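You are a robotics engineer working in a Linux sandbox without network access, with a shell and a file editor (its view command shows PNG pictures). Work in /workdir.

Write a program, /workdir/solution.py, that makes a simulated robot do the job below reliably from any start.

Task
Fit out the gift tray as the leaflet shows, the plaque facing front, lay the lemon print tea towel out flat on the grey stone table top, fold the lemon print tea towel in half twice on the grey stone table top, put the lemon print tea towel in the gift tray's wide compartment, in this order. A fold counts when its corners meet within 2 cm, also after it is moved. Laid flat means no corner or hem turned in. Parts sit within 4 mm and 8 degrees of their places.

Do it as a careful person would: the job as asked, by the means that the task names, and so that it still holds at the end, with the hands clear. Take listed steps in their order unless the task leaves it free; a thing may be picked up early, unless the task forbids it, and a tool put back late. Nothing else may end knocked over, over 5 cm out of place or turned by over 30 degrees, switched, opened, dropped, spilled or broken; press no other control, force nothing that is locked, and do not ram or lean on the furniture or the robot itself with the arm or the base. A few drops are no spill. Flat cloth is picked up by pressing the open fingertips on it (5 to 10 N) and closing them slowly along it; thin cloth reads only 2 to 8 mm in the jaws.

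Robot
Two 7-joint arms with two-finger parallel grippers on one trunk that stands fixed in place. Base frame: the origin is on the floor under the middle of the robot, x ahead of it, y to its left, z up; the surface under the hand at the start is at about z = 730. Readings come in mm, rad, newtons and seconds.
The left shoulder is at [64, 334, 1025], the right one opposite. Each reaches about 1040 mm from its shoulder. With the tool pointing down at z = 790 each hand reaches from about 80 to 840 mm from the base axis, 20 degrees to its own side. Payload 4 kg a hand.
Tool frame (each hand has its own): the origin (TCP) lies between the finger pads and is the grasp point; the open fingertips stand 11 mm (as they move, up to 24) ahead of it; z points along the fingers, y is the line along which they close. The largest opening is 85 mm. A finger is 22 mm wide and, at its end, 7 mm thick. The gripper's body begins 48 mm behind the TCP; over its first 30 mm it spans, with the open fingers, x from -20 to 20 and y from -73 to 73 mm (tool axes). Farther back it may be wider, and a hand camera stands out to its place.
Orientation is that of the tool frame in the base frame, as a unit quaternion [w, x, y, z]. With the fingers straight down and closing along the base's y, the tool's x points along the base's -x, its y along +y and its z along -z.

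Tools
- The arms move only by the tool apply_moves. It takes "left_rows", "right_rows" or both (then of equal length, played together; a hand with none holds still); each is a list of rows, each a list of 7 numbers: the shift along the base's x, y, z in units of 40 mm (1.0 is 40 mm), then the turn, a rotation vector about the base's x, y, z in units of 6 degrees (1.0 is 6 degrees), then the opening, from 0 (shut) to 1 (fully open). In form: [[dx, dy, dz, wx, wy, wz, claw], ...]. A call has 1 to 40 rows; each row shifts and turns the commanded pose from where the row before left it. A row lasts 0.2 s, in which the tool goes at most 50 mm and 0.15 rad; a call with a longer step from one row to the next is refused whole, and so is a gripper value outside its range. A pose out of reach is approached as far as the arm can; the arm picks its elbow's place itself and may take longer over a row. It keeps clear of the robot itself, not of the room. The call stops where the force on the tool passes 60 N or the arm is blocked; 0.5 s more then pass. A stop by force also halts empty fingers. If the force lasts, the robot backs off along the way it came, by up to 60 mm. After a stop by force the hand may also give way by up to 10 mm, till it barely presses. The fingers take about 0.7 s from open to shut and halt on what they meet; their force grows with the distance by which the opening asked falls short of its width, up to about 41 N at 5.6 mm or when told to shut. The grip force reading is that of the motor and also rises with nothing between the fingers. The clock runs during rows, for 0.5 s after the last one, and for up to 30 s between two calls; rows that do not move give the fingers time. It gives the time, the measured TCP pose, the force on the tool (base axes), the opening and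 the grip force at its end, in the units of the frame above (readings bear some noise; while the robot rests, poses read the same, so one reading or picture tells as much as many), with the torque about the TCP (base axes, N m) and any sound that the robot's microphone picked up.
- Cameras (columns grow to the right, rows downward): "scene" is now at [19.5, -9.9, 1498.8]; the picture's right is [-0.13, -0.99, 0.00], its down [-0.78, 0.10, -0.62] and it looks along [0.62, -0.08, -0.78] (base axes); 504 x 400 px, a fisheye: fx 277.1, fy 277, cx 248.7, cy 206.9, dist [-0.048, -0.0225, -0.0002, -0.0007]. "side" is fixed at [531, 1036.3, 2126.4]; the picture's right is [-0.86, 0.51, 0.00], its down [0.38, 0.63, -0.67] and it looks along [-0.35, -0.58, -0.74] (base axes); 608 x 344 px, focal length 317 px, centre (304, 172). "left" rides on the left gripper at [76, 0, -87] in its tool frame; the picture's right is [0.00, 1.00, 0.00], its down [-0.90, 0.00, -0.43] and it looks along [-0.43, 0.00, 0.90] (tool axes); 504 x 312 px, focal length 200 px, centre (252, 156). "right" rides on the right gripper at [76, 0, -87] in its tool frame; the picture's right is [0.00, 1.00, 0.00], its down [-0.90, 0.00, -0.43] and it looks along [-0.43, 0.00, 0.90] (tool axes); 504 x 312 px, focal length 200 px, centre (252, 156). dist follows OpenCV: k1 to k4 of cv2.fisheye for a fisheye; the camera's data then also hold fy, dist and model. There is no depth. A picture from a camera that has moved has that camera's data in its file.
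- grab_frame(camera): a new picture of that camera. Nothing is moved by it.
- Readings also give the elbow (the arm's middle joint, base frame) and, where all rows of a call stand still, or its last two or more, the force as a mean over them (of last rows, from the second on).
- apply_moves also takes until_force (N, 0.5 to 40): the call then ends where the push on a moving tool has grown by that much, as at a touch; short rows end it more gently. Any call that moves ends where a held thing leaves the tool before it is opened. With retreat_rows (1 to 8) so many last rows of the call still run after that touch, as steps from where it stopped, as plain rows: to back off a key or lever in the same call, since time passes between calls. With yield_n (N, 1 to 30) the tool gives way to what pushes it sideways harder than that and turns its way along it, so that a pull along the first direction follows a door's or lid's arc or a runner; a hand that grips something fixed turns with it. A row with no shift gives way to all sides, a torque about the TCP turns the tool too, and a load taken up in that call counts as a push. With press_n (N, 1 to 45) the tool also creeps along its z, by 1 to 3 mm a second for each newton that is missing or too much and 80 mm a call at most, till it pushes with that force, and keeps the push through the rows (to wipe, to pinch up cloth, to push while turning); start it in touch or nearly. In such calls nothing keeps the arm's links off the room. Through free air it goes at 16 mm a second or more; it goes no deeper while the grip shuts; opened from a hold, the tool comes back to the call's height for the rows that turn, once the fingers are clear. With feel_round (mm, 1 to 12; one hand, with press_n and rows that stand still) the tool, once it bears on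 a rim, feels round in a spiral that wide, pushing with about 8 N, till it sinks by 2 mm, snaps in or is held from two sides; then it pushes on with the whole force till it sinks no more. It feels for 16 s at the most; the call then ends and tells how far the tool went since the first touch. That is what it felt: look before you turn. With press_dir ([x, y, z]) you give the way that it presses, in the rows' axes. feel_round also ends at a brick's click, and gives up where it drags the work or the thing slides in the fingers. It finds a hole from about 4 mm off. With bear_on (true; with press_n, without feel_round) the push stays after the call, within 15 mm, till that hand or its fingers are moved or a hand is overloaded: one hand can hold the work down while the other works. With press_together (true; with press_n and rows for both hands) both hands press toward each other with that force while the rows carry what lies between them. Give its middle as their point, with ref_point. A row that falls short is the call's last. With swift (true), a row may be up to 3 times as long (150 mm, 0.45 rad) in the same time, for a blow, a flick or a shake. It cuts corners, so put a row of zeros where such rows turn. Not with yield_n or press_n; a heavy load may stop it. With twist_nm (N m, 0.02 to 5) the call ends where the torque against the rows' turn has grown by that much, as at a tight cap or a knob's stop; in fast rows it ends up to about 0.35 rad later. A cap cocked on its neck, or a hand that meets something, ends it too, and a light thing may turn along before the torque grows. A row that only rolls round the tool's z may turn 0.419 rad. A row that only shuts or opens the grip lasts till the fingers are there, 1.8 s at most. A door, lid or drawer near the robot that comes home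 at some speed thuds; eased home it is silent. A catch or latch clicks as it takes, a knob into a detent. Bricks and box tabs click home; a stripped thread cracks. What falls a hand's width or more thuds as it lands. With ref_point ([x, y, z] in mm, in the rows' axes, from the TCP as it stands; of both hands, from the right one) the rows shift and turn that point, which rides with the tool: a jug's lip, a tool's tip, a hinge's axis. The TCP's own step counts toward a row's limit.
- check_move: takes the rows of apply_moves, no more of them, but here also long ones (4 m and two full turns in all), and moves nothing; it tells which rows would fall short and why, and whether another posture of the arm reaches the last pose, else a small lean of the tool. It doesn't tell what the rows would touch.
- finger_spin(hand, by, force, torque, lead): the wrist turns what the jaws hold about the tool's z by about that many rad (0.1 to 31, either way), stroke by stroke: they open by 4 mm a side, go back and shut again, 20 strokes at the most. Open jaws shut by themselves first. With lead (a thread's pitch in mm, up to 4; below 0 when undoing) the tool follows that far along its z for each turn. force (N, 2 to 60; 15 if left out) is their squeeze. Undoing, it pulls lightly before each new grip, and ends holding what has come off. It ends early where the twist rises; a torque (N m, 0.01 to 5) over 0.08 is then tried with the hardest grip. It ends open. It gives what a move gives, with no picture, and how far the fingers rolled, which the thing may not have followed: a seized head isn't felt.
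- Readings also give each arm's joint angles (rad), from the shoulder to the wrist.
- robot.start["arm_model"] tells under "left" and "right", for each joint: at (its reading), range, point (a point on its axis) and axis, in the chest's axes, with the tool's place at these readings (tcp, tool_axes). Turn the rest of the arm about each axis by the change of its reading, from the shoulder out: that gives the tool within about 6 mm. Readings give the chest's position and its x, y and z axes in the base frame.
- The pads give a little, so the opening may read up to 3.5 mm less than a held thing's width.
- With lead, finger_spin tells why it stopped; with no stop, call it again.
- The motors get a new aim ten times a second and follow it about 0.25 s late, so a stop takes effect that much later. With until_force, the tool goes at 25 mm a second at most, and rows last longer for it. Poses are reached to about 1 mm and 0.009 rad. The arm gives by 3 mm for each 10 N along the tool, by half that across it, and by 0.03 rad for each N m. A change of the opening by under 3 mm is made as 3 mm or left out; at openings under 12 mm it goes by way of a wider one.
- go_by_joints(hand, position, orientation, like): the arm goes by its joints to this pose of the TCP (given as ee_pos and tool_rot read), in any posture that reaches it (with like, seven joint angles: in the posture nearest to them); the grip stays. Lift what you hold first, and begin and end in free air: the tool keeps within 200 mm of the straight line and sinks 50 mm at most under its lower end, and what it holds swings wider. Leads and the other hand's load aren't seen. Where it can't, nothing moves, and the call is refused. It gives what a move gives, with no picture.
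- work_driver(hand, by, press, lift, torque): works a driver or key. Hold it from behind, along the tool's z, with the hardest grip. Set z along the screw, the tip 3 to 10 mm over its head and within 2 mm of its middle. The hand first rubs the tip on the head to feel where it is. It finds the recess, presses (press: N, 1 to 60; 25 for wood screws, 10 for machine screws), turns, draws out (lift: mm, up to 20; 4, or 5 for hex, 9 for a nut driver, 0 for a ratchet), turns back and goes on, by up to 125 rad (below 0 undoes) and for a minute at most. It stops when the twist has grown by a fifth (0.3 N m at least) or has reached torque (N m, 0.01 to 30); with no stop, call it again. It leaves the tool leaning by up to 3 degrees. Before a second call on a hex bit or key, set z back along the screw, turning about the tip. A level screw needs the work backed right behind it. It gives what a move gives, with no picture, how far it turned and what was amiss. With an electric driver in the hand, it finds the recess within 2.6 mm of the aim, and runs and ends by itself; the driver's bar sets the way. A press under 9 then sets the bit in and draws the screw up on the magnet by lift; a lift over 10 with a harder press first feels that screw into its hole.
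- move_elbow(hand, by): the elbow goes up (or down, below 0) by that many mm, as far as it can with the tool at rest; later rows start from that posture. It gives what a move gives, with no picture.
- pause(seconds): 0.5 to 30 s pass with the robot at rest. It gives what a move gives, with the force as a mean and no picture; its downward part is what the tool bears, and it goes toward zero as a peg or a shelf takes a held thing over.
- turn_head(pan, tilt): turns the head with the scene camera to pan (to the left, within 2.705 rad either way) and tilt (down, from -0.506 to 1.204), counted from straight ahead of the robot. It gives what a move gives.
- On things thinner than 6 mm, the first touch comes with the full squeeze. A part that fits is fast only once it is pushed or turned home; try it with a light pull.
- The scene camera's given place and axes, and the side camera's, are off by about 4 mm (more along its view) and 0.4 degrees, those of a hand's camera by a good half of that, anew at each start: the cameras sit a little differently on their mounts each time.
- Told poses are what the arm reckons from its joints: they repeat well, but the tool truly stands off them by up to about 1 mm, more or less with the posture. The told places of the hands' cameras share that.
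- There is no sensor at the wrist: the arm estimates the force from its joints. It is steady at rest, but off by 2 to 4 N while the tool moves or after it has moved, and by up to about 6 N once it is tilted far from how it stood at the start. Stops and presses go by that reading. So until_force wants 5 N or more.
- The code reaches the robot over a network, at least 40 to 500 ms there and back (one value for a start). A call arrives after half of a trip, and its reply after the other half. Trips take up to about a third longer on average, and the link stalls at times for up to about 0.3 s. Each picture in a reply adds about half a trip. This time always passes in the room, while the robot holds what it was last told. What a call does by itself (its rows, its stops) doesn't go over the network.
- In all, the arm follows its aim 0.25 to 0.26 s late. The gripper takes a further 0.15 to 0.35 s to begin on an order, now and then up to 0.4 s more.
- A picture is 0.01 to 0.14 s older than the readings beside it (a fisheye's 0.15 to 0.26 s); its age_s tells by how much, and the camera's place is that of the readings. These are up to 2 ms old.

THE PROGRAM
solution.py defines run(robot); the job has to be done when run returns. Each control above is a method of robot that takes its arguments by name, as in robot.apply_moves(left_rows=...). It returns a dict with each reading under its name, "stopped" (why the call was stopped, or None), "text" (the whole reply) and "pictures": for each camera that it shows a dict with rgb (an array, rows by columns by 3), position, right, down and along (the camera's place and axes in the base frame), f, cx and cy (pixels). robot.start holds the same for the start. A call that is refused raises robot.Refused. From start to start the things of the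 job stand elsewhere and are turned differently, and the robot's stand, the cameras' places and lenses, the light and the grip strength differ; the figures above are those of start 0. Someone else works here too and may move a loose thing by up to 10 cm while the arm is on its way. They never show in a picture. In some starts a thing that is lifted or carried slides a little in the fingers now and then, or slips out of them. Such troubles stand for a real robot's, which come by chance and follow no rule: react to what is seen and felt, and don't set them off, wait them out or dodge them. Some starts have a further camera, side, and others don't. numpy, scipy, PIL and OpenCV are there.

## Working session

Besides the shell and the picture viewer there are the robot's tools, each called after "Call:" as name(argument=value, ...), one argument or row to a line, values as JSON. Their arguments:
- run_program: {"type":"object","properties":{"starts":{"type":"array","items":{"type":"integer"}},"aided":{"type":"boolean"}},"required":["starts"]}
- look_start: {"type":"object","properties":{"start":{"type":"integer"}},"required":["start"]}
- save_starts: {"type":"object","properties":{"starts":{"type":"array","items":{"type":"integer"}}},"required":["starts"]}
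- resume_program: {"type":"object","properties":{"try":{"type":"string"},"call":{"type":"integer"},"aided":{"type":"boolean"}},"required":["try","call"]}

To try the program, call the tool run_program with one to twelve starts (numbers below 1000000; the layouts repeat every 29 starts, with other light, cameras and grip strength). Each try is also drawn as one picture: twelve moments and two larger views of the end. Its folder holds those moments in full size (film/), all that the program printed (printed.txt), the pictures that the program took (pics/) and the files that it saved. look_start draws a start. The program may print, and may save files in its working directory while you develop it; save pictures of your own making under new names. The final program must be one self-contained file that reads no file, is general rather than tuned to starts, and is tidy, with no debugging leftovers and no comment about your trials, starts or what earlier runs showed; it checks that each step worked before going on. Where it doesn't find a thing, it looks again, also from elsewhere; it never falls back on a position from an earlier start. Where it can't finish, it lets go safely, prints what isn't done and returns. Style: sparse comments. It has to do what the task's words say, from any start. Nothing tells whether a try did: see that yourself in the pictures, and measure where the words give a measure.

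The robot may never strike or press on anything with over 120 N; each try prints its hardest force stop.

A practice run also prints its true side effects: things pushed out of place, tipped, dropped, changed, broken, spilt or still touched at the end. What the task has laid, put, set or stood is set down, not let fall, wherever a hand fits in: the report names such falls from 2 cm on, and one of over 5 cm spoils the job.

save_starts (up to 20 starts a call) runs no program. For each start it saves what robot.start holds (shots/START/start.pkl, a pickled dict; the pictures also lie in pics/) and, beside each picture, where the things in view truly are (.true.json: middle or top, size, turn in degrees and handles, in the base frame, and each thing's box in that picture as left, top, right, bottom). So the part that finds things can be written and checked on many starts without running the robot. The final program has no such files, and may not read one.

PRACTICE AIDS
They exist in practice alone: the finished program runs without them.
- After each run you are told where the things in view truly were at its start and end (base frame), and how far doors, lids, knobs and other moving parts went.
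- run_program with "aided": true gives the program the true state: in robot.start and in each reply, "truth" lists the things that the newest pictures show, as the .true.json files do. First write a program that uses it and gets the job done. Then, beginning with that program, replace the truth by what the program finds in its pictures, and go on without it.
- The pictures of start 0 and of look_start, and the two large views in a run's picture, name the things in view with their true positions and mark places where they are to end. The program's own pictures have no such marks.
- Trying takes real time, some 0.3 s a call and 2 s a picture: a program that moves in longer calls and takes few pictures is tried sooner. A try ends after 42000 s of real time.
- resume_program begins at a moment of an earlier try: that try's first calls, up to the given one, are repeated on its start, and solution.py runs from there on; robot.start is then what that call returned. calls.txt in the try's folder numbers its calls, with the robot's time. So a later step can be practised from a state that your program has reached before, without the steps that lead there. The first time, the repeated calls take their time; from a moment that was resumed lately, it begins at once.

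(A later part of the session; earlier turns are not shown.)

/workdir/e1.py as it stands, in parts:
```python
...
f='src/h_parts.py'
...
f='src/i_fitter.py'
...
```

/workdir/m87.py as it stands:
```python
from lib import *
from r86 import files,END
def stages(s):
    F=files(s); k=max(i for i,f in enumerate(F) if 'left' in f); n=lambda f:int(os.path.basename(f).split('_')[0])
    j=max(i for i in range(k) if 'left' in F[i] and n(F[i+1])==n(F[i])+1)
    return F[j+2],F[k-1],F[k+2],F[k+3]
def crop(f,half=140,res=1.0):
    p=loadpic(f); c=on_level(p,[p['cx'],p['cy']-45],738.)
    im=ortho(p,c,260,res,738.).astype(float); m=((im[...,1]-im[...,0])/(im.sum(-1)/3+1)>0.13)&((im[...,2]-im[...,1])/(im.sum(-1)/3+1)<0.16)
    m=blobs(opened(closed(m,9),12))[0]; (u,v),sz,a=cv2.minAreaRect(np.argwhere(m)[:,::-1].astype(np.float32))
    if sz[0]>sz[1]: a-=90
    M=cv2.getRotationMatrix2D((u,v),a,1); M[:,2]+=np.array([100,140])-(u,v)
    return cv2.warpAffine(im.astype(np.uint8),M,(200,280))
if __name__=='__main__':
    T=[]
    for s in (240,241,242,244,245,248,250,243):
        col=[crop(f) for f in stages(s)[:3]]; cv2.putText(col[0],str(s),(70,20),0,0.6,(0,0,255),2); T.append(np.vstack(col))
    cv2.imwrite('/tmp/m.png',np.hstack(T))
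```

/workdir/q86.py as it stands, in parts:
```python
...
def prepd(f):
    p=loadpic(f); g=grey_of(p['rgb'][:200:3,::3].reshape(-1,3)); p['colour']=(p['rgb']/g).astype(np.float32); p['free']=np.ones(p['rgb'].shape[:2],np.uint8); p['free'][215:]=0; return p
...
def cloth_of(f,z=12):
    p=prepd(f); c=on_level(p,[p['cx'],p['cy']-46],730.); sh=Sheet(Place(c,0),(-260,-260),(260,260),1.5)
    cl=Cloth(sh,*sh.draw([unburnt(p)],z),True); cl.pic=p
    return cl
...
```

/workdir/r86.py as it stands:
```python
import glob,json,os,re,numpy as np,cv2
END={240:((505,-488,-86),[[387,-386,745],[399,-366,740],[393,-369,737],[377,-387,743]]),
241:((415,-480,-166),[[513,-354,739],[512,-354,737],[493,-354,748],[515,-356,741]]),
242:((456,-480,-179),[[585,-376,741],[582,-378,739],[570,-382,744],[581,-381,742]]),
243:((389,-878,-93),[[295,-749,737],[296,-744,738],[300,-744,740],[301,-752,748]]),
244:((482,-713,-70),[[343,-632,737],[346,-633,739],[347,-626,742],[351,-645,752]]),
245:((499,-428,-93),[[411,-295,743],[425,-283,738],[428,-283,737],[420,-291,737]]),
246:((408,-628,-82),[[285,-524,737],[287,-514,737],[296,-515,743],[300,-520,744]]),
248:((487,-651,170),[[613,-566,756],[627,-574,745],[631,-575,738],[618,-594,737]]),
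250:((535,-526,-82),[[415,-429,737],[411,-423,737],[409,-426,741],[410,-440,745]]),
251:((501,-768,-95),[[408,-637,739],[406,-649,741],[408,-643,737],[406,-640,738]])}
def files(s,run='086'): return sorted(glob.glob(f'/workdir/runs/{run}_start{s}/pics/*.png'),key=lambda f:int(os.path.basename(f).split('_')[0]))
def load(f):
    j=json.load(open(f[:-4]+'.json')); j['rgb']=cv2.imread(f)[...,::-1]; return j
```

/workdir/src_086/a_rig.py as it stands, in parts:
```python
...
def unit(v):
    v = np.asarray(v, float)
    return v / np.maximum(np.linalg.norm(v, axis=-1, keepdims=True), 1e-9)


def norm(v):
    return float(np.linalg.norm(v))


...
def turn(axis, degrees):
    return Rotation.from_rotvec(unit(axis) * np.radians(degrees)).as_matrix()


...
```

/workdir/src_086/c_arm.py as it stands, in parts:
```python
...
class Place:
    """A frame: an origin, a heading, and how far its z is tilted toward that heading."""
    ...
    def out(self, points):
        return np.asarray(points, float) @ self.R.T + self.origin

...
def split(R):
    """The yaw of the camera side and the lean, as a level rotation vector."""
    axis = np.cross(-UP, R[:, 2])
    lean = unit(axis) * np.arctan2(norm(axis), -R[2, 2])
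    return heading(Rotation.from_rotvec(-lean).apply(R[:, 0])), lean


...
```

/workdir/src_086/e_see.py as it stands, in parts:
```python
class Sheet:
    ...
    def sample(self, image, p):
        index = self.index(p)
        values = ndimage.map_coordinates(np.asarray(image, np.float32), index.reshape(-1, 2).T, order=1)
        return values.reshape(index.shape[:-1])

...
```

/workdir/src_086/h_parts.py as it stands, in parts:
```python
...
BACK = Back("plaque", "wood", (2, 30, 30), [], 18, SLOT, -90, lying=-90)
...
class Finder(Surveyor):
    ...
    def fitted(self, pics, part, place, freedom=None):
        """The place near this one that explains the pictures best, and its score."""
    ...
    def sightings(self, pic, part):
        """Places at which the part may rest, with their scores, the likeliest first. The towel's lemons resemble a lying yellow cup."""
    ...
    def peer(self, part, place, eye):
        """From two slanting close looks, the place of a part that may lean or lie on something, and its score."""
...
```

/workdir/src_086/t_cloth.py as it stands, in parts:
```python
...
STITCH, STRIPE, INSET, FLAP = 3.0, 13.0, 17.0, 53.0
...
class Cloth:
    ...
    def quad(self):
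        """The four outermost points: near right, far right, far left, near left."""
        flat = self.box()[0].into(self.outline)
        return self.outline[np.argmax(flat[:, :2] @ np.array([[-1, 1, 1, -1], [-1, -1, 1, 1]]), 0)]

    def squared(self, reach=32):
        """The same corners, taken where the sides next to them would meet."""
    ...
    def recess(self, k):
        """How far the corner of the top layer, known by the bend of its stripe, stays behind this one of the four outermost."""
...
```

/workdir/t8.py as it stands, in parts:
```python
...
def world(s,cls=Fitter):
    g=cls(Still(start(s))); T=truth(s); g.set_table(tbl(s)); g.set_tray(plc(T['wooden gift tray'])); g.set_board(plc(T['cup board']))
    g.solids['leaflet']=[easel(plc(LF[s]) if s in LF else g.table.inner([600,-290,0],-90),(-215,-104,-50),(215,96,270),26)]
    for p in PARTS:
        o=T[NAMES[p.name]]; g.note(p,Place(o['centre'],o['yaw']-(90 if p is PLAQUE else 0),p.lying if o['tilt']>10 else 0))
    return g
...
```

```bash
cd /workdir && cat src/h_parts.py; python3 - <<'E'
import cv2,numpy as np
d='runs/086_start247/pics/'
n=['068','082','085','090','097','114','117','133','138','144','164','167']
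T=[]
for k in n:
    im=cv2.resize(cv2.imread(d+k+'_right.png'),(400,248)); cv2.putText(im,k,(5,20),0,0.7,(0,0,255),2); T.append(im)
cv2.imwrite('/tmp/m.png',np.vstack([np.hstack(T[i:i+4]) for i in (0,4,8)]))
E
sed -n 58,152p runs/086_start247/calls.txt | awk '{printf "%s:%d:%s ",$1,$2,substr($4,1,1)}'
```

```text
FITS = "right"
SLIDE, SPIN, FREE = (0, 1), (0, 1, 5), (0, 1, 2, 3, 4, 5)


def ranked(scored):
    return sorted(scored, key=lambda pair: -pair[1])


def lathe(*profile):
    """Pieces (corner points, coloured) of a turned body, from rows of (height, radius, coloured above)."""
    circles = [(np.array([at(r * direction(a), z) for a in range(0, 360, 15)]), shown) for z, r, shown in profile]
    return [(np.vstack([a, b]), shown) for (a, shown), (b, _) in zip(circles, circles[1:])]


def painted(canvas, pic, corner, place, pieces):
    """Draws convex pieces, the nearest last, on a cut-out of a picture that is three times enlarged."""
    canvas, eye = canvas.copy(), place.into(pic["position"])[2]
    uv = (project(pic, place.out([points for points, _ in pieces])) - corner) * 3 + 1
    for k in np.argsort([-abs(points[:, 2].mean() - eye) for points, _ in pieces]):
        cv2.fillConvexPoly(canvas, cv2.convexHull(np.round(16 * uv[k].clip(-3000, 3000)).astype(np.int32)), pieces[k][1], shift=4)
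    return canvas


def plaque_print():
    """Spots on the plaque's face and their colours: a lemon, leaves and a word within a dark border."""
    y, z = grid_of(np.arange(-29, 29.5), np.arange(-16, 29.5)).T
    colours = np.tile([1.0, 0.95, 0.85], (len(y), 1))
    green, yellow = (0.2, 0.45, 0.15), (1.0, 0.85, 0.15)
    for a, b, wide, high, colour in ((-11.5, 7.5, 4, 7, green), (-9.5, 24, 6, 4, green), (9.5, 17, 5, 6, green),
                                     (3.3, 9.5, 7.5, 11.5, yellow), (0, -10, 19, 3, (0.7, 0.68, 0.68))):
        colours[np.hypot((y - a) / wide, (z - b) / high) < 1] = colour
    colours[np.maximum(abs(y), z) == 28] = (0.2, 0.2, 0.4)
    colours = ndimage.gaussian_filter(colours.reshape(59, -1, 3), (0.8, 1.3, 0)).reshape(-1, 3)
    return np.c_[0 * y + 2, y, z], colours - colours.mean(0)


class Part:
    """A thing that goes into the tray. Its frame is at its middle, with z up and a plate's face toward x."""

    faint, enough = 0.52, 0.77
    patches = [(False, (0, 0, 24)), (False, (0, 0, 10)), (True, (0, 0, 0)), (True, (0, 0, -11))]

    def __init__(self, name, colour, half, pieces, grip, seat, seat_yaw=0, lying=90, sunk=(8, INSERT_TOP)):
        self.name, self.colour, self.half, self.pieces = name, colour, np.array(half, float), pieces
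        self.grip, self.seat, self.seat_yaw, self.lying = grip * UP, at(seat, sunk[0] + half[2]), seat_yaw, lying
        self.round, self.depth = half[0] == half[1], sunk[1] - sunk[0]
        self.corners = grid_of(*[(-1, 1)] * 3) * self.half

    def resting(self, ground, yaw, lying=False):
        return Place(ground + min(self.half[0], 19.3) * UP, yaw, self.lying) if lying else Place(ground + self.half[2] * UP, yaw)

    def lies_flat(self, place):
        return not self.round and abs(place.R[2, 0]) > 0.95

    def solid(self, place):
        if self.round and place.tilt < 10:
            return post(place.origin, self.half[0], self.half[2])
        return box(place, -self.half, self.half)

    def across(self, side):
        return 2 * self.half[0 if side % 180 else 1]

    def likeness(self, pic):
        if self.colour not in pic:
            pic[self.colour] = likeness(pic["colour"], self.colour) * pic["free"]
        return pic[self.colour]

    def judge(self, pic, near, tray):
        """A score, up to 1, for how well the part at a place close to this one explains the picture."""
        uv = project(pic, near.out(self.corners + 10 * np.sign(self.corners)))
        size = pic["free"].shape[::-1]
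        low, high = np.clip(uv.min(0), 0, size).astype(int), np.clip(uv.max(0), 0, size).astype(int)
        if (high - low).min() < 4:
            return lambda place: 0.0
        seen, free = (image[low[1]:high[1], low[0]:high[0]] for image in (self.likeness(pic), pic["free"]))
        blank = np.zeros(3 * np.array(seen.shape), np.float32)
        if self.round:
            blank = painted(blank, pic, low, tray.inner(at(self.seat, INSERT_TOP)), RING) * seen.repeat(3, 0).repeat(3, 1)
        seen = cv2.GaussianBlur(seen - blank[1::3, 1::3], (0, 0), 0.9)

        def score(place):
            drawn = cv2.resize(painted(blank, pic, low, place, self.pieces) - blank, seen.shape[::-1], interpolation=cv2.INTER_AREA)
            in_view = ramp(abs(drawn * free).sum() / (abs(drawn).sum() + 1), -0.6, 0.7)
            drawn = cv2.GaussianBlur(drawn * free, (0, 0), 0.9)
            return in_view * (drawn * seen).sum() / np.sqrt(((drawn ** 2).sum() + 1) * ((seen ** 2).sum() + 1))
        return score


class Candle(Part):
    def likeness(self, pic):
        """Its top counts too where that is too bright for the camera's red."""
        seen, (r, g, b) = super().likeness(pic), np.moveaxis(pic["rgb"], -1, 0)
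        return np.maximum(seen, (r >= 250) & (b < 0.5 * g) & near(opened(seen > 0.7, 1), 12))


class Plaque(Part):
    faint, enough = 0.44, 0.64
    patches = [(lying, (2, 3.3, 9.5)) for lying in (False, True)]
    spots, colours = plaque_print()

    def judge(self, pic, near, tray):
        def score(place):
            eye = unit(place.into(pic["position"]))
            uv = project(pic, place.out(self.spots)).astype(np.float32)[None]
            free = cv2.remap(pic["free"], uv, None, cv2.INTER_NEAREST)[0] > 0
            if eye[0] < 0.2 or free.mean() < 0.6:
                return 0.0
            seen = cv2.remap(pic["colour"], uv, None, cv2.INTER_LINEAR)[0, free]
            return float(unit((seen - seen.mean(0)).ravel()) @ unit(self.colours[free].ravel()))
        return score


class Back(Plaque):
    """The plaque with its plain wooden back taken for the face."""

    faint, enough = 0.42, 0.62
    profiles = np.array([grid_of((2,), np.arange(-24, 25, 3.2), (8, 16, 23, 26.5, 29, 31, 33.5, 37)) @ turn([1, 0, 0], a) for a in range(0, 360, 90)])

    def scores(self, pic, points):
        """How sharply the colour steps at all four edges, from an even wood colour within."""
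        uv = project(pic, points).astype(np.float32).reshape(len(points), -1, 2)
        colour, wood = (cv2.remap(image, uv, None, cv2.INTER_LINEAR).reshape(len(points), 8, 8, 8, -1) for image in (pic["colour"], self.likeness(pic)))
        colour = np.log(colour + 0.05)
        step = np.linalg.norm(np.array([0, 0, 0.2, -0.5, -0.2, 0.2, 0.5, -0.2]) @ colour.mean(2), axis=-1)
        sharp = np.minimum(step / np.sqrt(colour[..., 2:, :].var((2, 3)).sum(-1) + 0.03 ** 2), 1)
        even = ramp(-colour[..., :3, :].std((1, 2, 3)).mean(-1), -0.14, -0.07)
        return np.sort(sharp)[:, :5].mean(1) * even * ramp(wood[..., :3, 0].mean((1, 2, 3)), 0.2, 0.8)

    def judge(self, pic, near, tray):
        return lambda place: float(self.scores(pic, place.out(self.profiles)[None])[0])


RING = lathe((0, RING_RADIUS + 2, 1), (0, 14, 0), (0.1, 14, 0))
CUP = lathe((-26, 13, 1), (-14, 15, 1), (3, 18.5, 0), (19, 19.6, 1), (26, 20.3, 1)) + lathe((26, 17.3, 0), (26, 17.3, 0))
LEMON = lathe((-25, 15, 1), (-13, 16, 1), (-5, 18.7, 1), (3, 19.5, 1), (11, 17.7, 1), (18, 13, 1), (24, 5, 1))
SLAT = [(grid_of((-3, 3), (-133, 133), (-23, 23)), 1)]
DIVIDER = Part("divider", "brown", (3, 133, 23), SLAT, 8, GROOVES, sunk=(TRAY_FLOOR, TRAY_TOP))
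PLAQUE = Plaque("plaque", "yellow", (2, 30, 30), [], 18, SLOT, -90, lying=-90)
BACK = Back("plaque", "wood", (2, 30, 30), [], 18, SLOT, -90, lying=-90)
CANDLE = Candle("candle", "orange", (19.5, 19.5, 25), LEMON, 6, RINGS["orange"])
CUPS = [Part(colour + " cup", colour, (20.3, 20.3, 26), CUP, 14, RINGS[colour], lying=79) for colour in ("green", "yellow", "blue")]
PARTS = [DIVIDER, PLAQUE, CANDLE] + CUPS


class Finder(Surveyor):
    """Finds the parts, standing or lying."""

    def __init__(self, robot):
        super().__init__(robot)
        self.places = {}

    def note(self, part, place):
        self.places[part], self.solids[part.name] = place, [part.solid(place)]

    def seat(self, part):
        return self.tray.inner(part.seat, part.seat_yaw)

    def rest(self, part, p, yaw=0.0, lying=False):
        """Where a part over p would rest."""
        seat = self.seat(part).origin
        if norm(at(p, seat[2]) - seat) < 9 and not lying:
            return Place(at(p, seat[2]), yaw)
        board, tray = (place.into(at(p, 0))[:2] for place in (self.board, self.tray))
        if all(abs(tray) < (142, 130)):
            top = INSERT_TOP if tray[0] > 58 else TRAY_FLOOR
        else:
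            top = BOARD_TOP * all(abs(board) < BOARD_HALF + 7 * (not lying))
        return part.resting(at(p, self.floor() + top), yaw, lying)

    def fitted(self, pics, part, place, freedom=None):
        """The place near this one that explains the pictures best, and its score."""
        judges = [part.judge(pic, place, self.tray) for pic in pics]
        freedom = freedom or (SLIDE if part.round and place.tilt < 10 else SPIN)
        axes = (np.eye(6) * np.repeat([1, 57 / part.half.max()], 3))[list(freedom)]
        misfit = lambda x: -np.mean([judge(place.moved(x @ axes)) for judge in judges])
        start = min(grid_of(*[range(-6, 7, 3)] * 2) @ np.eye(2, len(axes)), key=misfit)
        simplex = start + 2.5 * np.eye(len(axes) + 1, len(axes))
        best = minimize(misfit, start, method="Nelder-Mead", options=dict(initial_simplex=simplex, xatol=0.08, fatol=1, maxfev=60 * len(axes)))
        return place.moved(best.x @ axes), -best.fun

    def guesses(self, pic, part):
        """Places at which the part would give the patches of its colour."""
        on_table = box(self.table, (0, -TABLE_HALF, 0), (640, TABLE_HALF + 20, 99))(on_level(pic, pixels(pic), self.floor() + 25)) < 0
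        mask = (part.likeness(pic) > 0.4) & on_table
        if part not in CUPS:
            mask = opened(mask, 1 + (part is CANDLE))
        for blob in blobs(near(mask, 2), 60):
            outline = cv2.convexHull(pixels(pic)[blob & mask].astype(np.float32))[:, 0]
            spot = on_level(pic, outline.mean(0), self.floor() + 25)
            for lying, patch in part.patches:
                spots = on_level(pic, outline, self.rest(part, spot, 0, lying).out(patch)[2])
                middle, sides, yaw = cv2.minAreaRect(spots[:, :2].astype(np.float32))
                yaws = [yaw + 90 * (sides[0] > sides[1])] if part is DIVIDER else range(0, 360, 360 if part.round and not lying else 20)
                if max(sides) > 0.45 * part.half.max():
                    places = [self.rest(part, middle, yaw, lying) for yaw in yaws]
                    yield [place.moved(np.r_[at(-place.R @ patch, 0), 0, 0, 0]) for place in places]

    def squares(self, pic):
        """Places at which the plaque may lie on its face."""
        sheet, found = Sheet(self.table, (0, -TABLE_HALF), (640, TABLE_HALF), 5), []
        wood = likeness(sheet.draw([pic], 8)[0], "wood") > 0.5
        spots = sheet.points[ndimage.binary_erosion(wood, disc(4))] + 6 * UP
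        for yaw in range(0, 90, 9) if len(spots) else ():
            scores = BACK.scores(pic, spots[:, None, None] + Place(0 * UP, yaw, BACK.lying).out(BACK.profiles))
            found.append([self.rest(BACK, spots[scores.argmax()], yaw, True)])
        return found

    def sightings(self, pic, part):
        """Places at which the part may rest, with their scores, the likeliest first. The towel's lemons resemble a lying yellow cup."""
        found = []
        for places in self.squares(pic) if part is BACK else self.guesses(pic, part):
            judge = part.judge(pic, places[0], self.tray)
            found.append(ranked((place, judge(place)) for place in places)[0])
        found = [self.fitted([pic], part, place) for place, _ in ranked(found)[:10]]
        return ranked((place, score - 0.15 * (part is CUPS[1] and place.tilt > 45)) for place, score in found)

    def take_stock(self, pic, parts):
        for part in parts:
            for place, score in self.sightings(pic, part)[:1] if part.round else ():
                if score > part.enough:
                    self.note(part, place)

    def peer(self, part, place, eye):
        """From two slanting close looks, the place of a part that may lean or lie on something, and its score."""
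        facing = part is PLAQUE and place.tilt < 45
        middle = place.yaw + 180 if facing else self.arm[FITS].azimuth(place.origin)
        swings = np.array([70, 50, 90, 30, 110, 10, -20]) / (1 + facing)
        pics = [self.look(FITS, place.origin, 210, middle + side * swings, 52 if facing else 30) for side in (-1, 1)]
        turned = [place.R]
        if isinstance(part, Plaque):
            turned += [turn(axis, degrees) @ place.R for axis in place.R.T[1:] for degrees in (-45, -22, 22, 45)]
        else:
            turned += [Place(UP, place.yaw + yaw, tilt).R for tilt in range(0, 181, 20) for yaw in range(0, 360, 30 if part.round else 360)]
        found, ray = [], (eye - place.origin) / (eye - place.origin)[2]
        for rise in range(-16, 49, 8):
            places = [Place(place.origin + rise * ray, 0, R=R) for R in turned]
            judges = [part.judge(pic, places[0], self.tray) for pic in pics]
            found += ranked((each, sum(judge(each) for judge in judges)) for each in places)[:2]
        place, score = ranked(self.fitted(pics, part, each, FREE) for each, _ in ranked(found)[:5])[0]
        yaws = [place.yaw, place.yaw + 180, heading(place.R[:, 2]), heading(-place.R[:, 2])]
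        rests = [self.rest(part, place.origin, yaw, 45 < place.tilt < 135) for yaw in yaws]
        return ranked([(place, score - (1 if part is CANDLE and place.tilt > 135 else 0.03))] + [self.fitted(pics, part, each) for each in rests])[0]

    def suspects(self, part, last):
        """How and where the part may show, and whence it was seen: near its last place first, then all over the table."""
        known = [(part, place, place.origin + UP) for each, place in self.places.items() if each is part]
        yield from (each for each in known if part is PLAQUE and norm(each[1].origin - last) < 150)
        u, v, _ = np.clip(self.table.into(last), [170, -380, 0], [380, 420, 0])
        for spot in ((v, u), (330, 200), (60, 200), (-200, 200), (-400, 200), (480, 250), (150, 420), (-150, 420)):
            with suppress(Trouble):
                pic = self.overview(*spot, 80 * ramp(spot[0], -400, 0))
                for side in (PLAQUE, BACK) if part is PLAQUE else (part,):
                    yield from [(side, place, pic["position"]) for place, score in self.sightings(pic, side)[:3] if score > side.faint]
            yield from known

    def locate(self, part, last):
        """Gives the part, or its back if that is what shows."""
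        tried = []
        for side, place, eye in self.suspects(part, last):
            if self.table.into(place.origin)[0] > 15 and all(norm(place.origin - spot) > 20 for each, spot in tried if each is side):
                tried.append((side, place.origin))
                with suppress(Trouble):
                    place, score = self.peer(side, place, eye)
                    unmoved = side is part and part in self.places and norm(place.origin - self.places[part].origin) < 6
                    if score > side.enough * (0.8 if unmoved else 1) and self.table.into(place.origin)[0] > 15:
                        self.note(side, place)
                        return side
        raise Lost(f"the {part.name} is not to be seen")

    def confirmed(self, pic, part, place, within=9.0):
        """The place of a part as a close picture shows it, None if it isn't about there."""
        found, score = self.fitted([pic], part, place)
        return found if score > 0.77 * part.enough and norm(found.origin - place.origin) < within else None

    def centred(self, pic, place):
        """The standing divider, shifted along its length till it lies between the ends of its top edge."""
        ends = np.array([[0, 1, 0], [0, -1, 0]])
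        offsets, clear = falls(pic, -pic["colour"][..., 1], place.out((ends + UP) * DIVIDER.half), ends @ place.R.T, 9)
        return place.inner(offsets @ ends / 2) if clear.all() else place
58:139:a 59:141:a 60:143:a 61:145:a 62:146:a 63:148:a 64:148:g 65:154:a 66:156:m 67:156:g 68:162:a 69:165:m 70:166:g 71:171:a 72:171:g 73:175:a 74:176:g 75:180:a 76:180:g 77:184:a 78:185:a 79:188:a 80:189:a 81:191:a 82:192:a 83:197:a 84:199:a 85:201:a 86:202:a 87:204:a 88:206:a 89:210:a 90:210:g 91:215:a 92:216:a 93:216:g 94:222:a 95:223:a 96:226:a 97:227:a 98:228:a 99:230:a 100:234:a 101:236:m 102:238:a 103:240:a 104:242:a 105:243:a 106:245:m 107:245:g 108:246:a 109:248:a 110:250:a 111:250:g 112:255:a 113:256:m 114:259:a 115:264:m 116:264:g 117:271:a 118:272:a 119:273:m 120:275:a 121:278:g 122:280:g 123:283:g 124:286:g 125:290:g 126:295:g 127:301:g 128:308:g 129:315:g 130:317:g 131:320:g 132:324:a 133:324:g 134:330:a 135:332:m 136:332:g 137:338:a 138:342:m 139:342:g 140:347:a 141:347:g 142:351:a 143:351:g 144:352:a 145:354:a 146:357:a 147:359:m 148:359:g 149:365:a 150:368:m 151:369:g 152:372:a 
```

View /tmp/m.png

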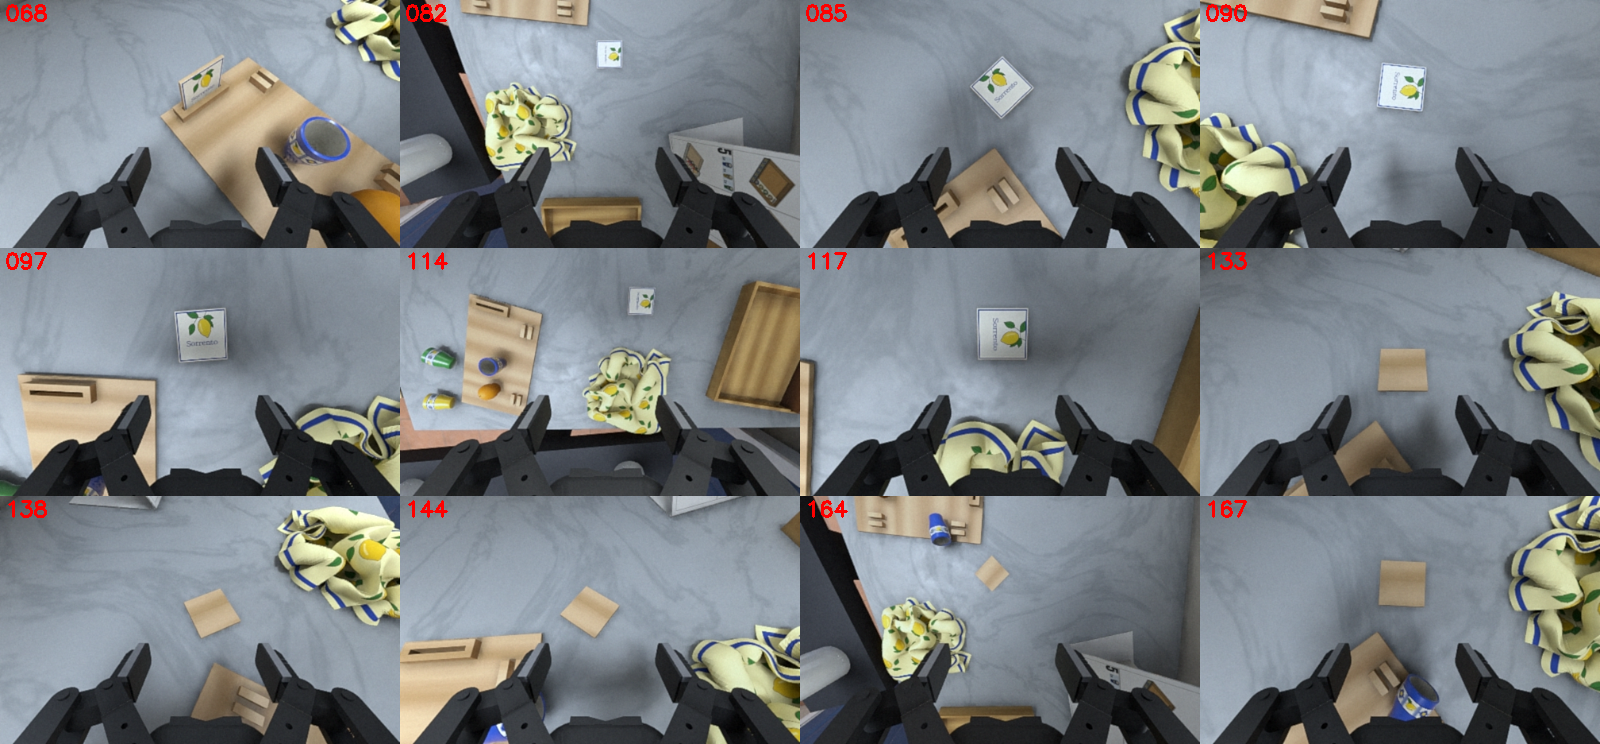

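```bash
cd /workdir && sed -n '93,160p' runs/086_start247/calls.txt | awk '{printf "%s:%d:%s ",$1,$2,substr($4,1,2)}'; echo; cat src/d_motion.py; cat fake.py | cut -c1-220
```

```text
93:216:gr 94:222:ap 95:223:ap 96:226:ap 97:227:ap 98:228:ap 99:230:ap 100:234:ap 101:236:mo 102:238:ap 103:240:ap 104:242:ap 105:243:ap 106:245:mo 107:245:gr 108:246:ap 109:248:ap 110:250:ap 111:250:gr 112:255:ap 113:256:mo 114:259:ap 115:264:mo 116:264:gr 117:271:ap 118:272:ap 119:273:mo 120:275:ap 121:278:go 122:280:go 123:283:go 124:286:go 125:290:go 126:295:go 127:301:go 128:308:go 129:315:go 130:317:go 131:320:go 132:324:ap 133:324:gr 134:330:ap 135:332:mo 136:332:gr 137:338:ap 138:342:mo 139:342:gr 140:347:ap 141:347:gr 142:351:ap 143:351:gr 144:352:ap 145:354:ap 146:357:ap 147:359:mo 148:359:gr 149:365:ap 150:368:mo 151:369:gr 152:372:ap 153:372:gr 154:378:ap 155:380:mo 156:380:gr 157:386:ap 158:390:mo 159:390:gr 160:395:ap 


class Mover(Rig):
    """Moves that mind the arms' reach and the room."""

    def __init__(self, robot):
        super().__init__(robot)
        self.arm = {h: Arm(h, robot.start) for h in HANDS}
        self.table = None
        self.solids = {}
        self.load = {}

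    def floor(self):
        return self.table.origin[2]

    def room(self, points, only=None):
        """How far these points of the table lie from the named things, or from all and the table's front edge."""
        gaps = [distance(points) for name in only or self.solids if name != "arm" for distance in self.solids.get(name, [])]
        return np.min(gaps + [self.table.into(points)[..., 0] + 1000 * bool(only)], axis=0)

    def clearance(self, h, p, R, opening, skip=(), load=None):
        points, radii = self.arm[h].balls(p, R, opening)
        if load is not None:
            points, radii = np.vstack([points, load @ R.T + p]), np.r_[radii, np.zeros(len(load))]
        gaps = [(distance(points) - radii).min() for name, group in self.solids.items() if name not in skip
                for distance in group]
        return min(gaps, default=100.0)

    def apart(self, poses):
        (a, ra), (b, rb) = (self.arm[h].balls(*poses[h], 50) for h in HANDS)
        return float((np.linalg.norm(a[:, None] - b[None], axis=-1) - ra[:, None] - rb[None]).min())

    def cost(self, h, p, R, opening, skip=(), rises=(0,), room=12.0):
        """Infinite for a pose out of reach or in collision; small for an easy one with room around it."""
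        strain = max(self.arm[h].strain(p + rise * UP, R) for rise in rises)
        if strain >= 1:
            return np.inf
        gap = min(self.clearance(h, p + rise * UP, R, opening, skip) for rise in rises)
        return np.inf if gap < 1 else strain ** 2 + 3 * max(0, 1 - gap / room) ** 2

    def there(self, h, p, R, mm=6.0, degrees=3.0):
        return norm(self.pos(h) - p) < mm and np.degrees(norm(rotvec(R @ self.rot(h).T))) < degrees

    def raise_elbow(self, h, slack=60.0):
        p, R = self.pose(h)
        top = self.arm[h].elbow(p - HAND_LENGTH * R[:, 2])
        elbow = np.array(self.now[h + "_elbow"])
        if norm(top - elbow) > slack:
            self.call("move_elbow", hand=h, by=float(np.clip(top[2] - elbow[2], 0, 380) + 10))

    def wake(self):
        """Turns both wrists toward the middle of their range and raises the elbows."""
        axes = {h: self.robot.start["arm_model"][h]["axis"][6] for h in HANDS}
        self.move({h: [(None, turn(axes[h], -np.degrees(self.joints(h)[6]) / 2) @ self.rot(h))] for h in HANDS})
        for h in HANDS:
            self.raise_elbow(h)

    def unwind(self, h, limit=1.6):
        """Brings an arm whose shoulder or wrist has rolled over back to its usual posture, by way of a straight wrist."""
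        if abs(self.joints(h)[[2, 4]]).max() < limit:
            return
        u, v, z = self.table.into(self.pos(h))
        self.aim[h] = self.pose(h)
        self.move({h: [(self.table.out([u, v, max(z, 200)]), None), (self.table.out([min(u, 300), max(v, -300), max(z, 200)]), None)]})
        now, ahead = self.joints(h), -SIDE[h] * np.radians(self.table.yaw)
        roll = (now[0] + now[2] - ahead) / 2
        postures = np.array([now, [roll + ahead, 0, roll, 1.5, now[4], 0, now[6]], [ahead, 0, 0, 1.5, 0, 0, 0], [ahead, 0.2, 0, 1.5, 0, 1.44, 0]])
        for joints in np.vstack([np.linspace(a, b, int(abs(b - a).max() / 0.7) + 2)[1:] for a, b in zip(postures, postures[1:])]):
            p, R = self.arm[h].pose(joints)
            orientation = np.roll(Rotation.from_matrix(R).as_quat(), 1).tolist()
            with suppress(self.robot.Refused):
                if self.call("go_by_joints", hand=h, position=p.tolist(), orientation=orientation, like=joints.tolist())["stopped"]:
                    break
        self.aim[h] = self.pose(h)

    def route(self, h, p, R, height):
        p0, R0 = self.aim[h]
        a, b = (at(p0, max(p0[2], height)), R0), (at(p, max(p[2], height)), R)
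        fine, kept = self.arm[h].between(a, b) + [b], [a]
        for pose, (q, S) in zip(fine, fine[1:]):
            if norm(q - kept[-1][0]) > 44 or np.degrees(norm(rotvec(S @ kept[-1][1].T))) > 7.9:
                kept.append(pose)
        return [a] + [self.dodged(h, *pose) for pose in kept[1:]] + [b, (np.asarray(p, float), R)]

    def dodged(self, h, p, R):
        """A pose on the way, shifted off the wall and the leaflet as far as is needed."""
        low = [name for name in self.solids if name not in ("room", "leaflet")]
        for shift in sorted(((u, v, 0) for u in range(-120, 61, 20) for v in range(0, 221, 20)), key=norm):
            q = p + self.table.R @ shift
            if self.clearance(h, q, R, JAW, low, self.load.get(h)) > 18 and (not any(shift) or self.arm[h].strain(q, R) < 1):
                return q, R
        return p, R

    def stages(self, h, way):
        """The elbow drifts sideways as the hand turns, so the way is cut into stages near a wall and before the wrist straightens."""
        arm, stages, turned = self.arm[h], [[]], 0.0
        for (q, S, *_), (p, R, *claw) in zip(way[:1] + way, way):
            turned += max(np.degrees(norm(rotvec(R @ S.T))), abs(arm.azimuth(p) - arm.azimuth(q)))
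            room = self.room(arm.elbow(p - HAND_LENGTH * R[:, 2]), ["room"])
            if turned > max(20, (room - 60) / 1.5) or abs(arm.bend(p, R)) < 0.25 <= abs(arm.bend(q, S)):
                stages, turned = stages + [[]], 0.0
            stages[-1].append((p, R, *claw))
        return stages

    def travel(self, h, p, R, height=0.0, opening=None, step=45.0):
        """Goes to a pose by way of the given height."""
        for limit in (1.6, 1.2, 0):
            self.unwind(h, limit)
            claw = self.claw[h] if opening is None else opening / JAW
            way = [(q, S, claw) for q, S in self.route(h, p, R, height)]
            for k, stage in enumerate(self.stages(h, [way[0][:2]] + way[1:])):
                if k:
                    self.raise_elbow(h, 20)
                if self.move({h: stage}, step=step):
                    break
            if self.there(h, p, R):
                return self.raise_elbow(h, 25 if self.room(np.array(self.now[h + "_elbow"]), ["room"]) < 170 else 60)
            self.aim[h] = self.pose(h)
            back = unit(at(self.arm[h].shoulder + [420, 0, 0] - self.pos(h), 0))
            self.go(h, self.pos(h) + 25 * back + [0, 0, 20 if self.pos(h)[2] < 1000 else -20])
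            self.raise_elbow(h)
        raise Trouble(f"the {h} hand does not get to {np.round(p)}")

    def touch(self, h, p, force=6.0):
        """Moves toward p till something is met; tells whether it was."""
        return bool(self.go(h, p, until_force=force))

    def view_pose(self, h, target, distance, yaws=None, pitch=15.0):
        """A pose whose camera has the target in the part of the picture that the fingers leave free."""
        arm, best = self.arm[h], (np.inf, None)
        base = arm.azimuth(target)
        for rank, yaw in enumerate(base + np.arange(-150, 151, 30) if yaws is None else yaws):
            for extra in (0, -15, 15, 30, 45):
                R = tool(yaw, pitch + extra)
                p = target - distance * (R @ unit([-0.22, 0, 1])) - R @ CAMERA_AT
                cost = self.cost(h, p, R, JAW, room=35) + abs(extra) / 25
                cost += np.degrees(norm(rotvec(R @ self.aim[h][1].T))) / 250 if yaws is None else rank / 10
                best = min(best, (cost, (p, R)), key=lambda b: b[0])
        if best[1] is None:
            raise Trouble(f"no view of {np.round(target)} for the {h} hand")
        return best[1]

    def look(self, h, target, distance, yaws=None, pitch=15.0):
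        p, R = self.view_pose(h, np.asarray(target, float), distance, yaws, pitch)
        self.travel(h, p, R, min(p[2], 880), None if h in self.load else JAW)
        return self.frame(h)

    def park(self, h, wide=20):
        arm = self.arm[h]
        u, v, z = self.table.into(at(arm.shoulder + 420 * direction(wide if h == "left" else -wide), 1080))
        p = self.table.out([u, max(v, -440), z])
        self.travel(h, p, tool(arm.azimuth(p)), 880)
"""kinematic stand-in for the robot, to catch errors before a real try"""
import sys,os,runpy,numpy as np,cv2,time
from scipy.spatial.transform import Rotation
import lib
from truth import truth,start
class Refused(Exception): pass
class Bot:
    Refused=Refused
    def __init__(b,s,shape):
        b.start=dict(start(s)); t=truth(s); b.start['truth']=list(t.values()); b.now={k:v for k,v in b.start.items() if k!='pictures'}; b.t=0; b.shape=shape
        T=t['grey stone table top']; y=T['yaw']-90; b.table=lib.Place(lib.at(T['top'],730)-390*lib.direction(y),y)
        b.arm={h:lib.Arm(h,b.start) for h in lib.HANDS}; b.worst=0
    def pose(b,h):
        w,x,y,z=b.now[h+'_tool_rot']; return np.array(b.now[h+'_ee_pos'],float),Rotation.from_quat([x,y,z,w]).as_matrix()
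    def reply(b,**k): b.now['time']=b.t; return dict(b.now,**{'text':'','stopped':None,'pictures':{},**k})
    def apply_moves(b,**a):
        stop=None
        for h in lib.HANDS:
            rows=a.get(h+'_rows')
            if not rows: continue
            p,R=b.pose(h); assert len(rows)<=40
            for r in rows:
                r=np.array(r); assert np.linalg.norm(r[:3])*40<=50.01 and np.linalg.norm(r[3:6])*6<=8.6,r
                p=p+r[:3]*40; R=Rotation.from_rotvec(np.radians(r[3:6]*6)).as_matrix()@R
                s=b.arm[h].strain(p,R)
                if s>1.25 and b.t>6: print('   strain',h,round(float(s),1),b.table.into(p).round(),round(lib.split(R)[0]),round(np.degrees(lib.norm(lib.split(R)[1]))))
            if 'until_force' in a: p=p+[0,0,14]; stop='touch'
            x,y,z,w=Rotation.from_matrix(R).as_quat(); b.now[h+'_ee_pos']=p.tolist(); b.now[h+'_tool_rot']=[w,x,y,z]
            b.now[h+'_gripper_width']=max(rows[-1][6]*85,2.7); b.now[h+'_elbow']=b.arm[h].elbow(p-310*R[:,2]).tolist(); n=len(rows)
        b.t+=n*.2+.5
        return b.reply(stopped=stop)
    def move_elbow(b,**a): return b.reply()
    def turn_head(b,**a): return b.reply()
    def pause(b,**a): return b.reply()
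    def grab_frame(b,camera):
        pic=dict(b.start['pictures'][camera])
        if camera in lib.HANDS:
            p,R=b.pose(camera); pic.update(position=p+R@lib.CAMERA_AT,right=R[:,1],down=R@lib.unit([-.9,0,-.43]),along=R@lib.unit([-.43,0,.9]))
            q=b.table.into(lib.on_level(pic,lib.pixels(pic),733)); im=np.full(pic['rgb'].shape,160,np.uint8)
            c,half=b.shape(b); d=np.minimum(half[0]-abs(q[...,0]-c[0]),half[1]-abs(q[...,1]-c[1]))
            im[d>0]=(240,235,185); im[abs(d-13)<3]=(60,70,150); im[(d>30)&(np.hypot(q[...,0]%70-35,q[...,1]%70-35)<13)]=(230,210,40); pic['rgb']=cv2.GaussianBlur(im,(0,0),.6)
        return b.reply(pictures={camera:pic})
if __name__=='__main__':
    os.makedirs('/tmp/fk',exist_ok=True); os.chdir('/tmp/fk')
    def shape(b):
        if b.t<40: return (200,0),(90,150)
        if b.t<85: return (240,0),(155,205)
        return (240,0),((160,225) if b.t<135 else (80,225))
    for s in map(int,sys.argv[1:]):
        t=time.time(); b=Bot(s,shape); runpy.run_path('/workdir/solution.py')['run'](b); print('start',s,'sim',round(b.t),'cpu',round(time.time()-t,1))
        o=open('out.txt').read()
        if 'Error' in o or 'Trouble' in o or os.environ.get('V'): print(o[-int(os.environ.get('V',600)):])
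```

```bash
cd /workdir && grep -n "def world" -A12 *.py | cut -d- -f3- | cut -c1-240 | head -16; cat > p247.py <<'E'
from t8 import *
from q86 import prepd
import time
d='runs/086_start247/pics/%s_right.png'
g=world(15); print(type(g))
ov=prepd(d%164); S=g.sightings(ov,BACK); print([(p.origin.round(),round(s,2)) for p,s in S[:2]])
pics=[prepd(d%167),prepd(d%171)]; it=iter(pics); g.look=lambda *a,**k:next(it)
place,score=g.peer(BACK,S[0][0],ov['position']); print('peer',place.origin.round(1),place.yaw,place.tilt,score,place.R.round(2))
pic=prepd(d%175)
for a in range(0,360,90):
    q=Place(place.origin,0,R=turn(place.R[:,0],a)@place.R); f,s=g.fitted([pic],BACK,q); print(a,f.origin.round(1),round(s,2))
pickle.dump((place.origin,place.R),open('/tmp/back.pkl','wb'))
E
time python3 p247.py; grep -n "^class Place" -A32 src/a_rig.py | cut -d- -f2-
```

```text
dev.py:4:def world(s):
    t=truth(s); g=Mover(Fake(start(s)))
    T=t['grey stone table top']; yaw=T['yaw']-90
    g.table=Place(at(T['top'],730)-390*direction(yaw),yaw)
    g.solids['room']=[box(g.table,(-2000,-1500,-800),(2000,-590,2000))]
    for n,k in (('wooden gift tray','tray'),('cup board','board'),('gift tray leaflet','leaflet')):
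        if n not in t: print(s,"no",k); g.solids[k]=[box(g.table,(3000,0,0),(3001,1,1))]; continue
        o=t[n]; sz=np.array(o['size']); pl=Place(at(o['centre'],730),o['yaw'])
        g.solids[k]=[box(pl,(-sz[0]/2,-sz[1]/2,-50),(sz[0]/2,sz[1]/2,sz[2]))]
    return g,t
def quat(R):
    x,y,z,w=Rotation.from_matrix(R).as_quat(); return [w,x,y,z]
def replay(run,cls=None):

t8.py:4:def world(s,cls=Fitter):
    g=cls(Still(start(s))); T=truth(s); g.set_table(tbl(s)); g.set_tray(plc(T['wooden gift tray'])); g.set_board(plc(T['cup board']))
<class 'lib.Fitter'>
[(array([ 547., -225.,  732.]), np.float64(0.76)), (array([ 547., -225.,  732.]), np.float64(0.76))]
peer [ 546.1 -222.2  725. ] 29.683265337114648 90.00595604563254 0.7463765776844793 [[-0.02 -0.49 -0.87]
 [ 0.04  0.87 -0.5 ]
 [ 1.   -0.05 -0.  ]]
0 [ 541.5 -225.7  725. ] 0.25
90 [ 541.5 -225.7  725. ] 0.25
180 [ 541.5 -225.7  725. ] 0.25
270 [ 541.5 -225.7  725. ] 0.25
real	0m1.326s
user	0m1.306s
sys	0m0.127s
```

```bash
cd /workdir && cat > o86.py <<'E'
from q86 import *
D=pickle.load(open('/tmp/D.pkl','rb'))
ORD={'086_240':[2,1,3,0],'086_241':[1,0,3,2],'086_242':[1,0,3,2],'086_243':[0,1,2,3],'086_244':[0,1,2,3],'086_245':[3,2,1,0],'086_246':[0,1,2,3],'086_248':[3,2,1,0],'086_250':[0,1,2,3],'086_251':[2,3,0,1]}
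C=np.array([c[ORD.get(n,np.argsort(c[:,2],kind='stable'))] for n,f,c,_,_ in D if n not in('084_227',)])
gap=lambda C:np.linalg.norm(C[:,:,None]-C[:,None],axis=-1).max((1,2))
print('mean',(C-C[:,1:2]).mean(0).round(1).tolist(),'086',(C-C[:,1:2])[:10].mean(0).round(1).tolist())
for dy in (-4,-2,0,2): print(dy,[ '%.1f/%d'%(gap(X).mean(),(gap(X)<=20).sum()) for dx in (-8,-6,-4,-2,0,2) for X in [C+np.array([[0,0,0],[0,0,0],[dx,dy,0],[dx,dy,0]])]])
print('outer layer shift')
for dy in (-2,0,2): print(dy,[ '%.1f/%d'%(gap(X).mean(),(gap(X)<=20).sum()) for dx in (-6,-4,-2,0,2) for X in [C+np.array([[-dx,dy,0],[0,0,0],[0,0,0],[dx,dy,0]])]])
for n,f,c,f1,q in D:
    cl=cloth_of(f); k=np.linalg.norm(cl.quad()-q,axis=1).argmin(); corner,after,_,before=np.roll(cl.squared(),-k,0); w=unit([before-corner,after-corner])
    close=cl.outline[np.linalg.norm(cl.outline-corner,axis=1)<36]; out=[]
    for t in (0.3,0.45):
        a,b=(close[np.argmin(close@(u+t*v))] for u,v in (w,w[::-1])); out.append(round(norm(a-b)))
    print(n,'gap %.0f'%gap(c[None])[0],'rec %.0f'%cl.recess(k),out,'notch %.0f'%np.linalg.norm(close-corner,axis=1).min(),end=' | ')
print()
for s in range(240,252):
    F=[os.path.basename(f)[:-4].split('_') for f in files(s)][4:]; n=[int(a) for a,b in F]; c=''.join(b[0] for a,b in F)
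    print(s,'calls',n[-1],'turn_over',[n[i] for i in range(len(c)-1) if c[i:i+2]=='lr' and n[i+1]==n[i]+1],'lift_in',[n[i] for i in range(len(c)-1) if c[i:i+2]=='ls' and n[i+1]<n[i]+6 and n[i]>250])
E
time python3 o86.py
```

```text
mean [[3.5, -0.9, -2.1], [0.0, 0.0, 0.0], [-0.7, 2.8, 2.7], [8.9, 1.8, 7.2]] 086 [[4.7, 0.8, -1.2], [0.0, 0.0, 0.0], [2.2, -0.4, 3.0], [14.0, -1.9, 8.2]]
-4 ['19.2/19', '18.2/19', '17.5/19', '17.3/19', '17.4/19', '18.0/18']
-2 ['19.1/20', '18.2/19', '17.6/19', '17.4/19', '17.5/19', '18.1/18']
0 ['19.4/17', '18.5/20', '17.9/20', '17.7/19', '17.8/19', '18.3/18']
2 ['19.8/17', '19.0/19', '18.4/20', '18.2/20', '18.3/19', '18.9/17']
outer layer shift
-2 ['18.5/20', '17.9/20', '17.7/19', '18.2/19', '19.3/17']
0 ['18.1/22', '17.3/22', '17.2/19', '17.8/19', '19.0/17']
2 ['17.9/22', '17.1/23', '17.1/21', '17.7/19', '18.9/17']
086_240 gap 31 rec 18 [31, 29] notch 15 | 086_241 gap 23 rec 18 [6, 6] notch 7 | 086_242 gap 16 rec 14 [3, 3] notch 3 | 086_243 gap 14 rec 9 [6, 3] notch 3 | 086_244 gap 22 rec 19 [12, 9] notch 6 | 086_245 gap 22 rec 12 [20, 20] notch 13 | 086_246 gap 17 rec 18 [15, 12] notch 7 | 086_248 gap 34 rec 16 [8, 3] notch 5 | 086_250 gap 19 rec 17 [4, 3] notch 5 | 086_251 gap 12 rec 12 [6, 6] notch 4 | 082_196 gap 13 rec 10 [6, 3] notch 6 | 084_217 gap 11 rec 5 [11, 6] notch 3 | 084_218 gap 14 rec 12 [3, 3] notch 2 | 084_219 gap 14 rec 15 [20, 18] notch 10 | 084_224 gap 12 rec 11 [12, 9] notch 5 | 084_225 gap 34 rec 17 [8, 3] notch 4 | 084_227 gap 81 rec 14 [43, 38] notch 18 | 085_229 gap 6 rec 9 [6, 3] notch 4 | 085_231 gap 13 rec 11 [15, 12] notch 6 | 085_232 gap 26 rec 20 [26, 24] notch 12 | 085_232 gap 10 rec 10 [6, 3] notch 4 | 085_234 gap 15 rec 14 [9, 9] notch 3 | 085_235 gap 18 rec 13 [8, 3] notch 5 | 085_236 gap 14 rec 9 [12, 9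] notch 6 | 085_236 gap 11 rec 12 [12, 9] notch 4 | 085_237 gap 17 rec 19 [15, 15] notch 10 | 085_238 gap 23 rec 13 [17, 6] notch 6 | 085_239 gap 16 rec 10 [6, 6] notch 3 | 
240 calls 827 turn_over [748] lift_in [786]
241 calls 1281 turn_over [628, 995, 1169] lift_in [694, 1227]
242 calls 1416 turn_over [1085, 1313] lift_in [1368]
243 calls 1365 turn_over [1266] lift_in [1324]
244 calls 949 turn_over [427, 855] lift_in [480, 907]
245 calls 807 turn_over [511, 728] lift_in [764]
246 calls 1604 turn_over [1014, 1510] lift_in [1065, 1561]
247 calls 364 turn_over [] lift_in []
248 calls 515 turn_over [419] lift_in [473]
249 calls 1438 turn_over [1362] lift_in []
250 calls 928 turn_over [858] lift_in [898]
251 calls 892 turn_over [550, 800] lift_in [602, 851]
real	0m3.031s
user	0m3.069s
sys	0m0.220s
```

```bash
cd /workdir && cat > v86.py <<'E'
from q86 import *
def vec(f,z):
    cl=cloth_of(f,z); self=cl; best=None; sq=cl.squared()
    for k in range(4):
        corner, after, _, before = np.roll(sq, -k, 0)
        ways, grid = unit([before - corner, after - corner]), np.indices((50, 50)).reshape(2, -1).T - 10.0
        legs = np.array([[a + t * b for t in (-0.3, -0.15, 0, 0.15, 0.3)] for a, b in (ways, ways[::-1])])
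        points = corner + (grid @ ways)[:, None, None, None] + np.arange(0, 28, 3)[:, None] * legs[:, :, None]
        match = self.sheet.sample(self.stripe, points).mean(3).max(2).min(1)
        bends = grid[match > min(0.8, match.max() - 0.05)]
        if best is None or match.max()>best[0]: best=(match.max(),bends[bends.sum(1) > bends.sum(1).max() - 2].mean(0) - STRIPE)
    return '%.0f,%.0f'%tuple(best[1][::-1]) if best[0]>0.6 else '--'
T=[]
for run,S in (('085',range(229,240)),('086',range(240,252))):
  for s in S:
    G=files(s,run)[4:]; F=[os.path.basename(f)[:-4].split('_') for f in G]; n=[int(a) for a,b in F]; c=''.join(b[0] for a,b in F)
    for i in range(len(c)-3):
        if c[i:i+3]=='lsr' and n[i+1]<n[i]+6 and n[i]>250:
            j=c.rindex('r',0,i); print(run,s,n[i],vec(G[j],3),'->',vec(G[i+2+(run=='086')],12),end=' | ')
            if run=='086' or len(T)<7:
                im=cv2.resize(cv2.imread(G[i])[100:250,140:340],(280,210),interpolation=cv2.INTER_CUBIC); cv2.putText(im,'%d %d'%(s,n[i]),(5,20),0,0.6,(0,0,255),2); T.append(im)
  print()
cv2.imwrite('/tmp/m.png',np.vstack([np.hstack(T[i:i+7]) for i in (0,7,14)]))
E
time python3 v86.py; grep -h "has_all" runs/08[45]_*/out.txt | awk '{printf "%s/%s ",$2,$3}'
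```

```text
085 229 522 3,3 -> 9,2 | 085 231 1033 6,6 -> 9,6 | 085 232 583 4,13 -> 11,16 | 085 232 801 4,5 -> 9,5 | 085 234 892 14,7 -> 14,2 | 085 235 669 11,4 -> 13,2 | 085 236 445 4,9 -> 8,4 | 085 236 791 5,10 -> 10,8 | 085 237 1021 11,10 -> 16,11 | 085 238 666 4,-0 -> 13,2 | 085 239 871 10,4 -> 10,4 | 
086 240 786 16,3 -> 16,8 | 086 241 694 10,-2 -> 6,23 | 086 241 1227 13,-2 -> 18,1 | 086 242 1368 14,4 -> 13,6 | 086 243 1324 4,7 -> 8,4 | 086 244 480 8,5 -> 17,0 | 086 244 907 13,4 -> 19,1 | 086 245 764 11,-0 -> 12,3 | 086 246 1065 13,5 -> 20,2 | 086 246 1561 8,15 -> 10,15 | 086 248 473 11,-0 -> 14,-6 | 086 250 898 9,8 -> 16,4 | 086 251 602 9,10 -> 16,12 | 086 251 851 7,4 -> 12,3 | 
True/4.3 True/4.8 True/4.6 False/4.1 True/5.2 True/4.5 True/4.8 True/4.8 True/4.8 True/4.8 True/4.5 True/3.8 True/4.8 True/4.3 True/4.3 True/4.4 True/4.4 True/4.3 real	0m6.626s
user	0m6.192s
sys	0m0.599s
```

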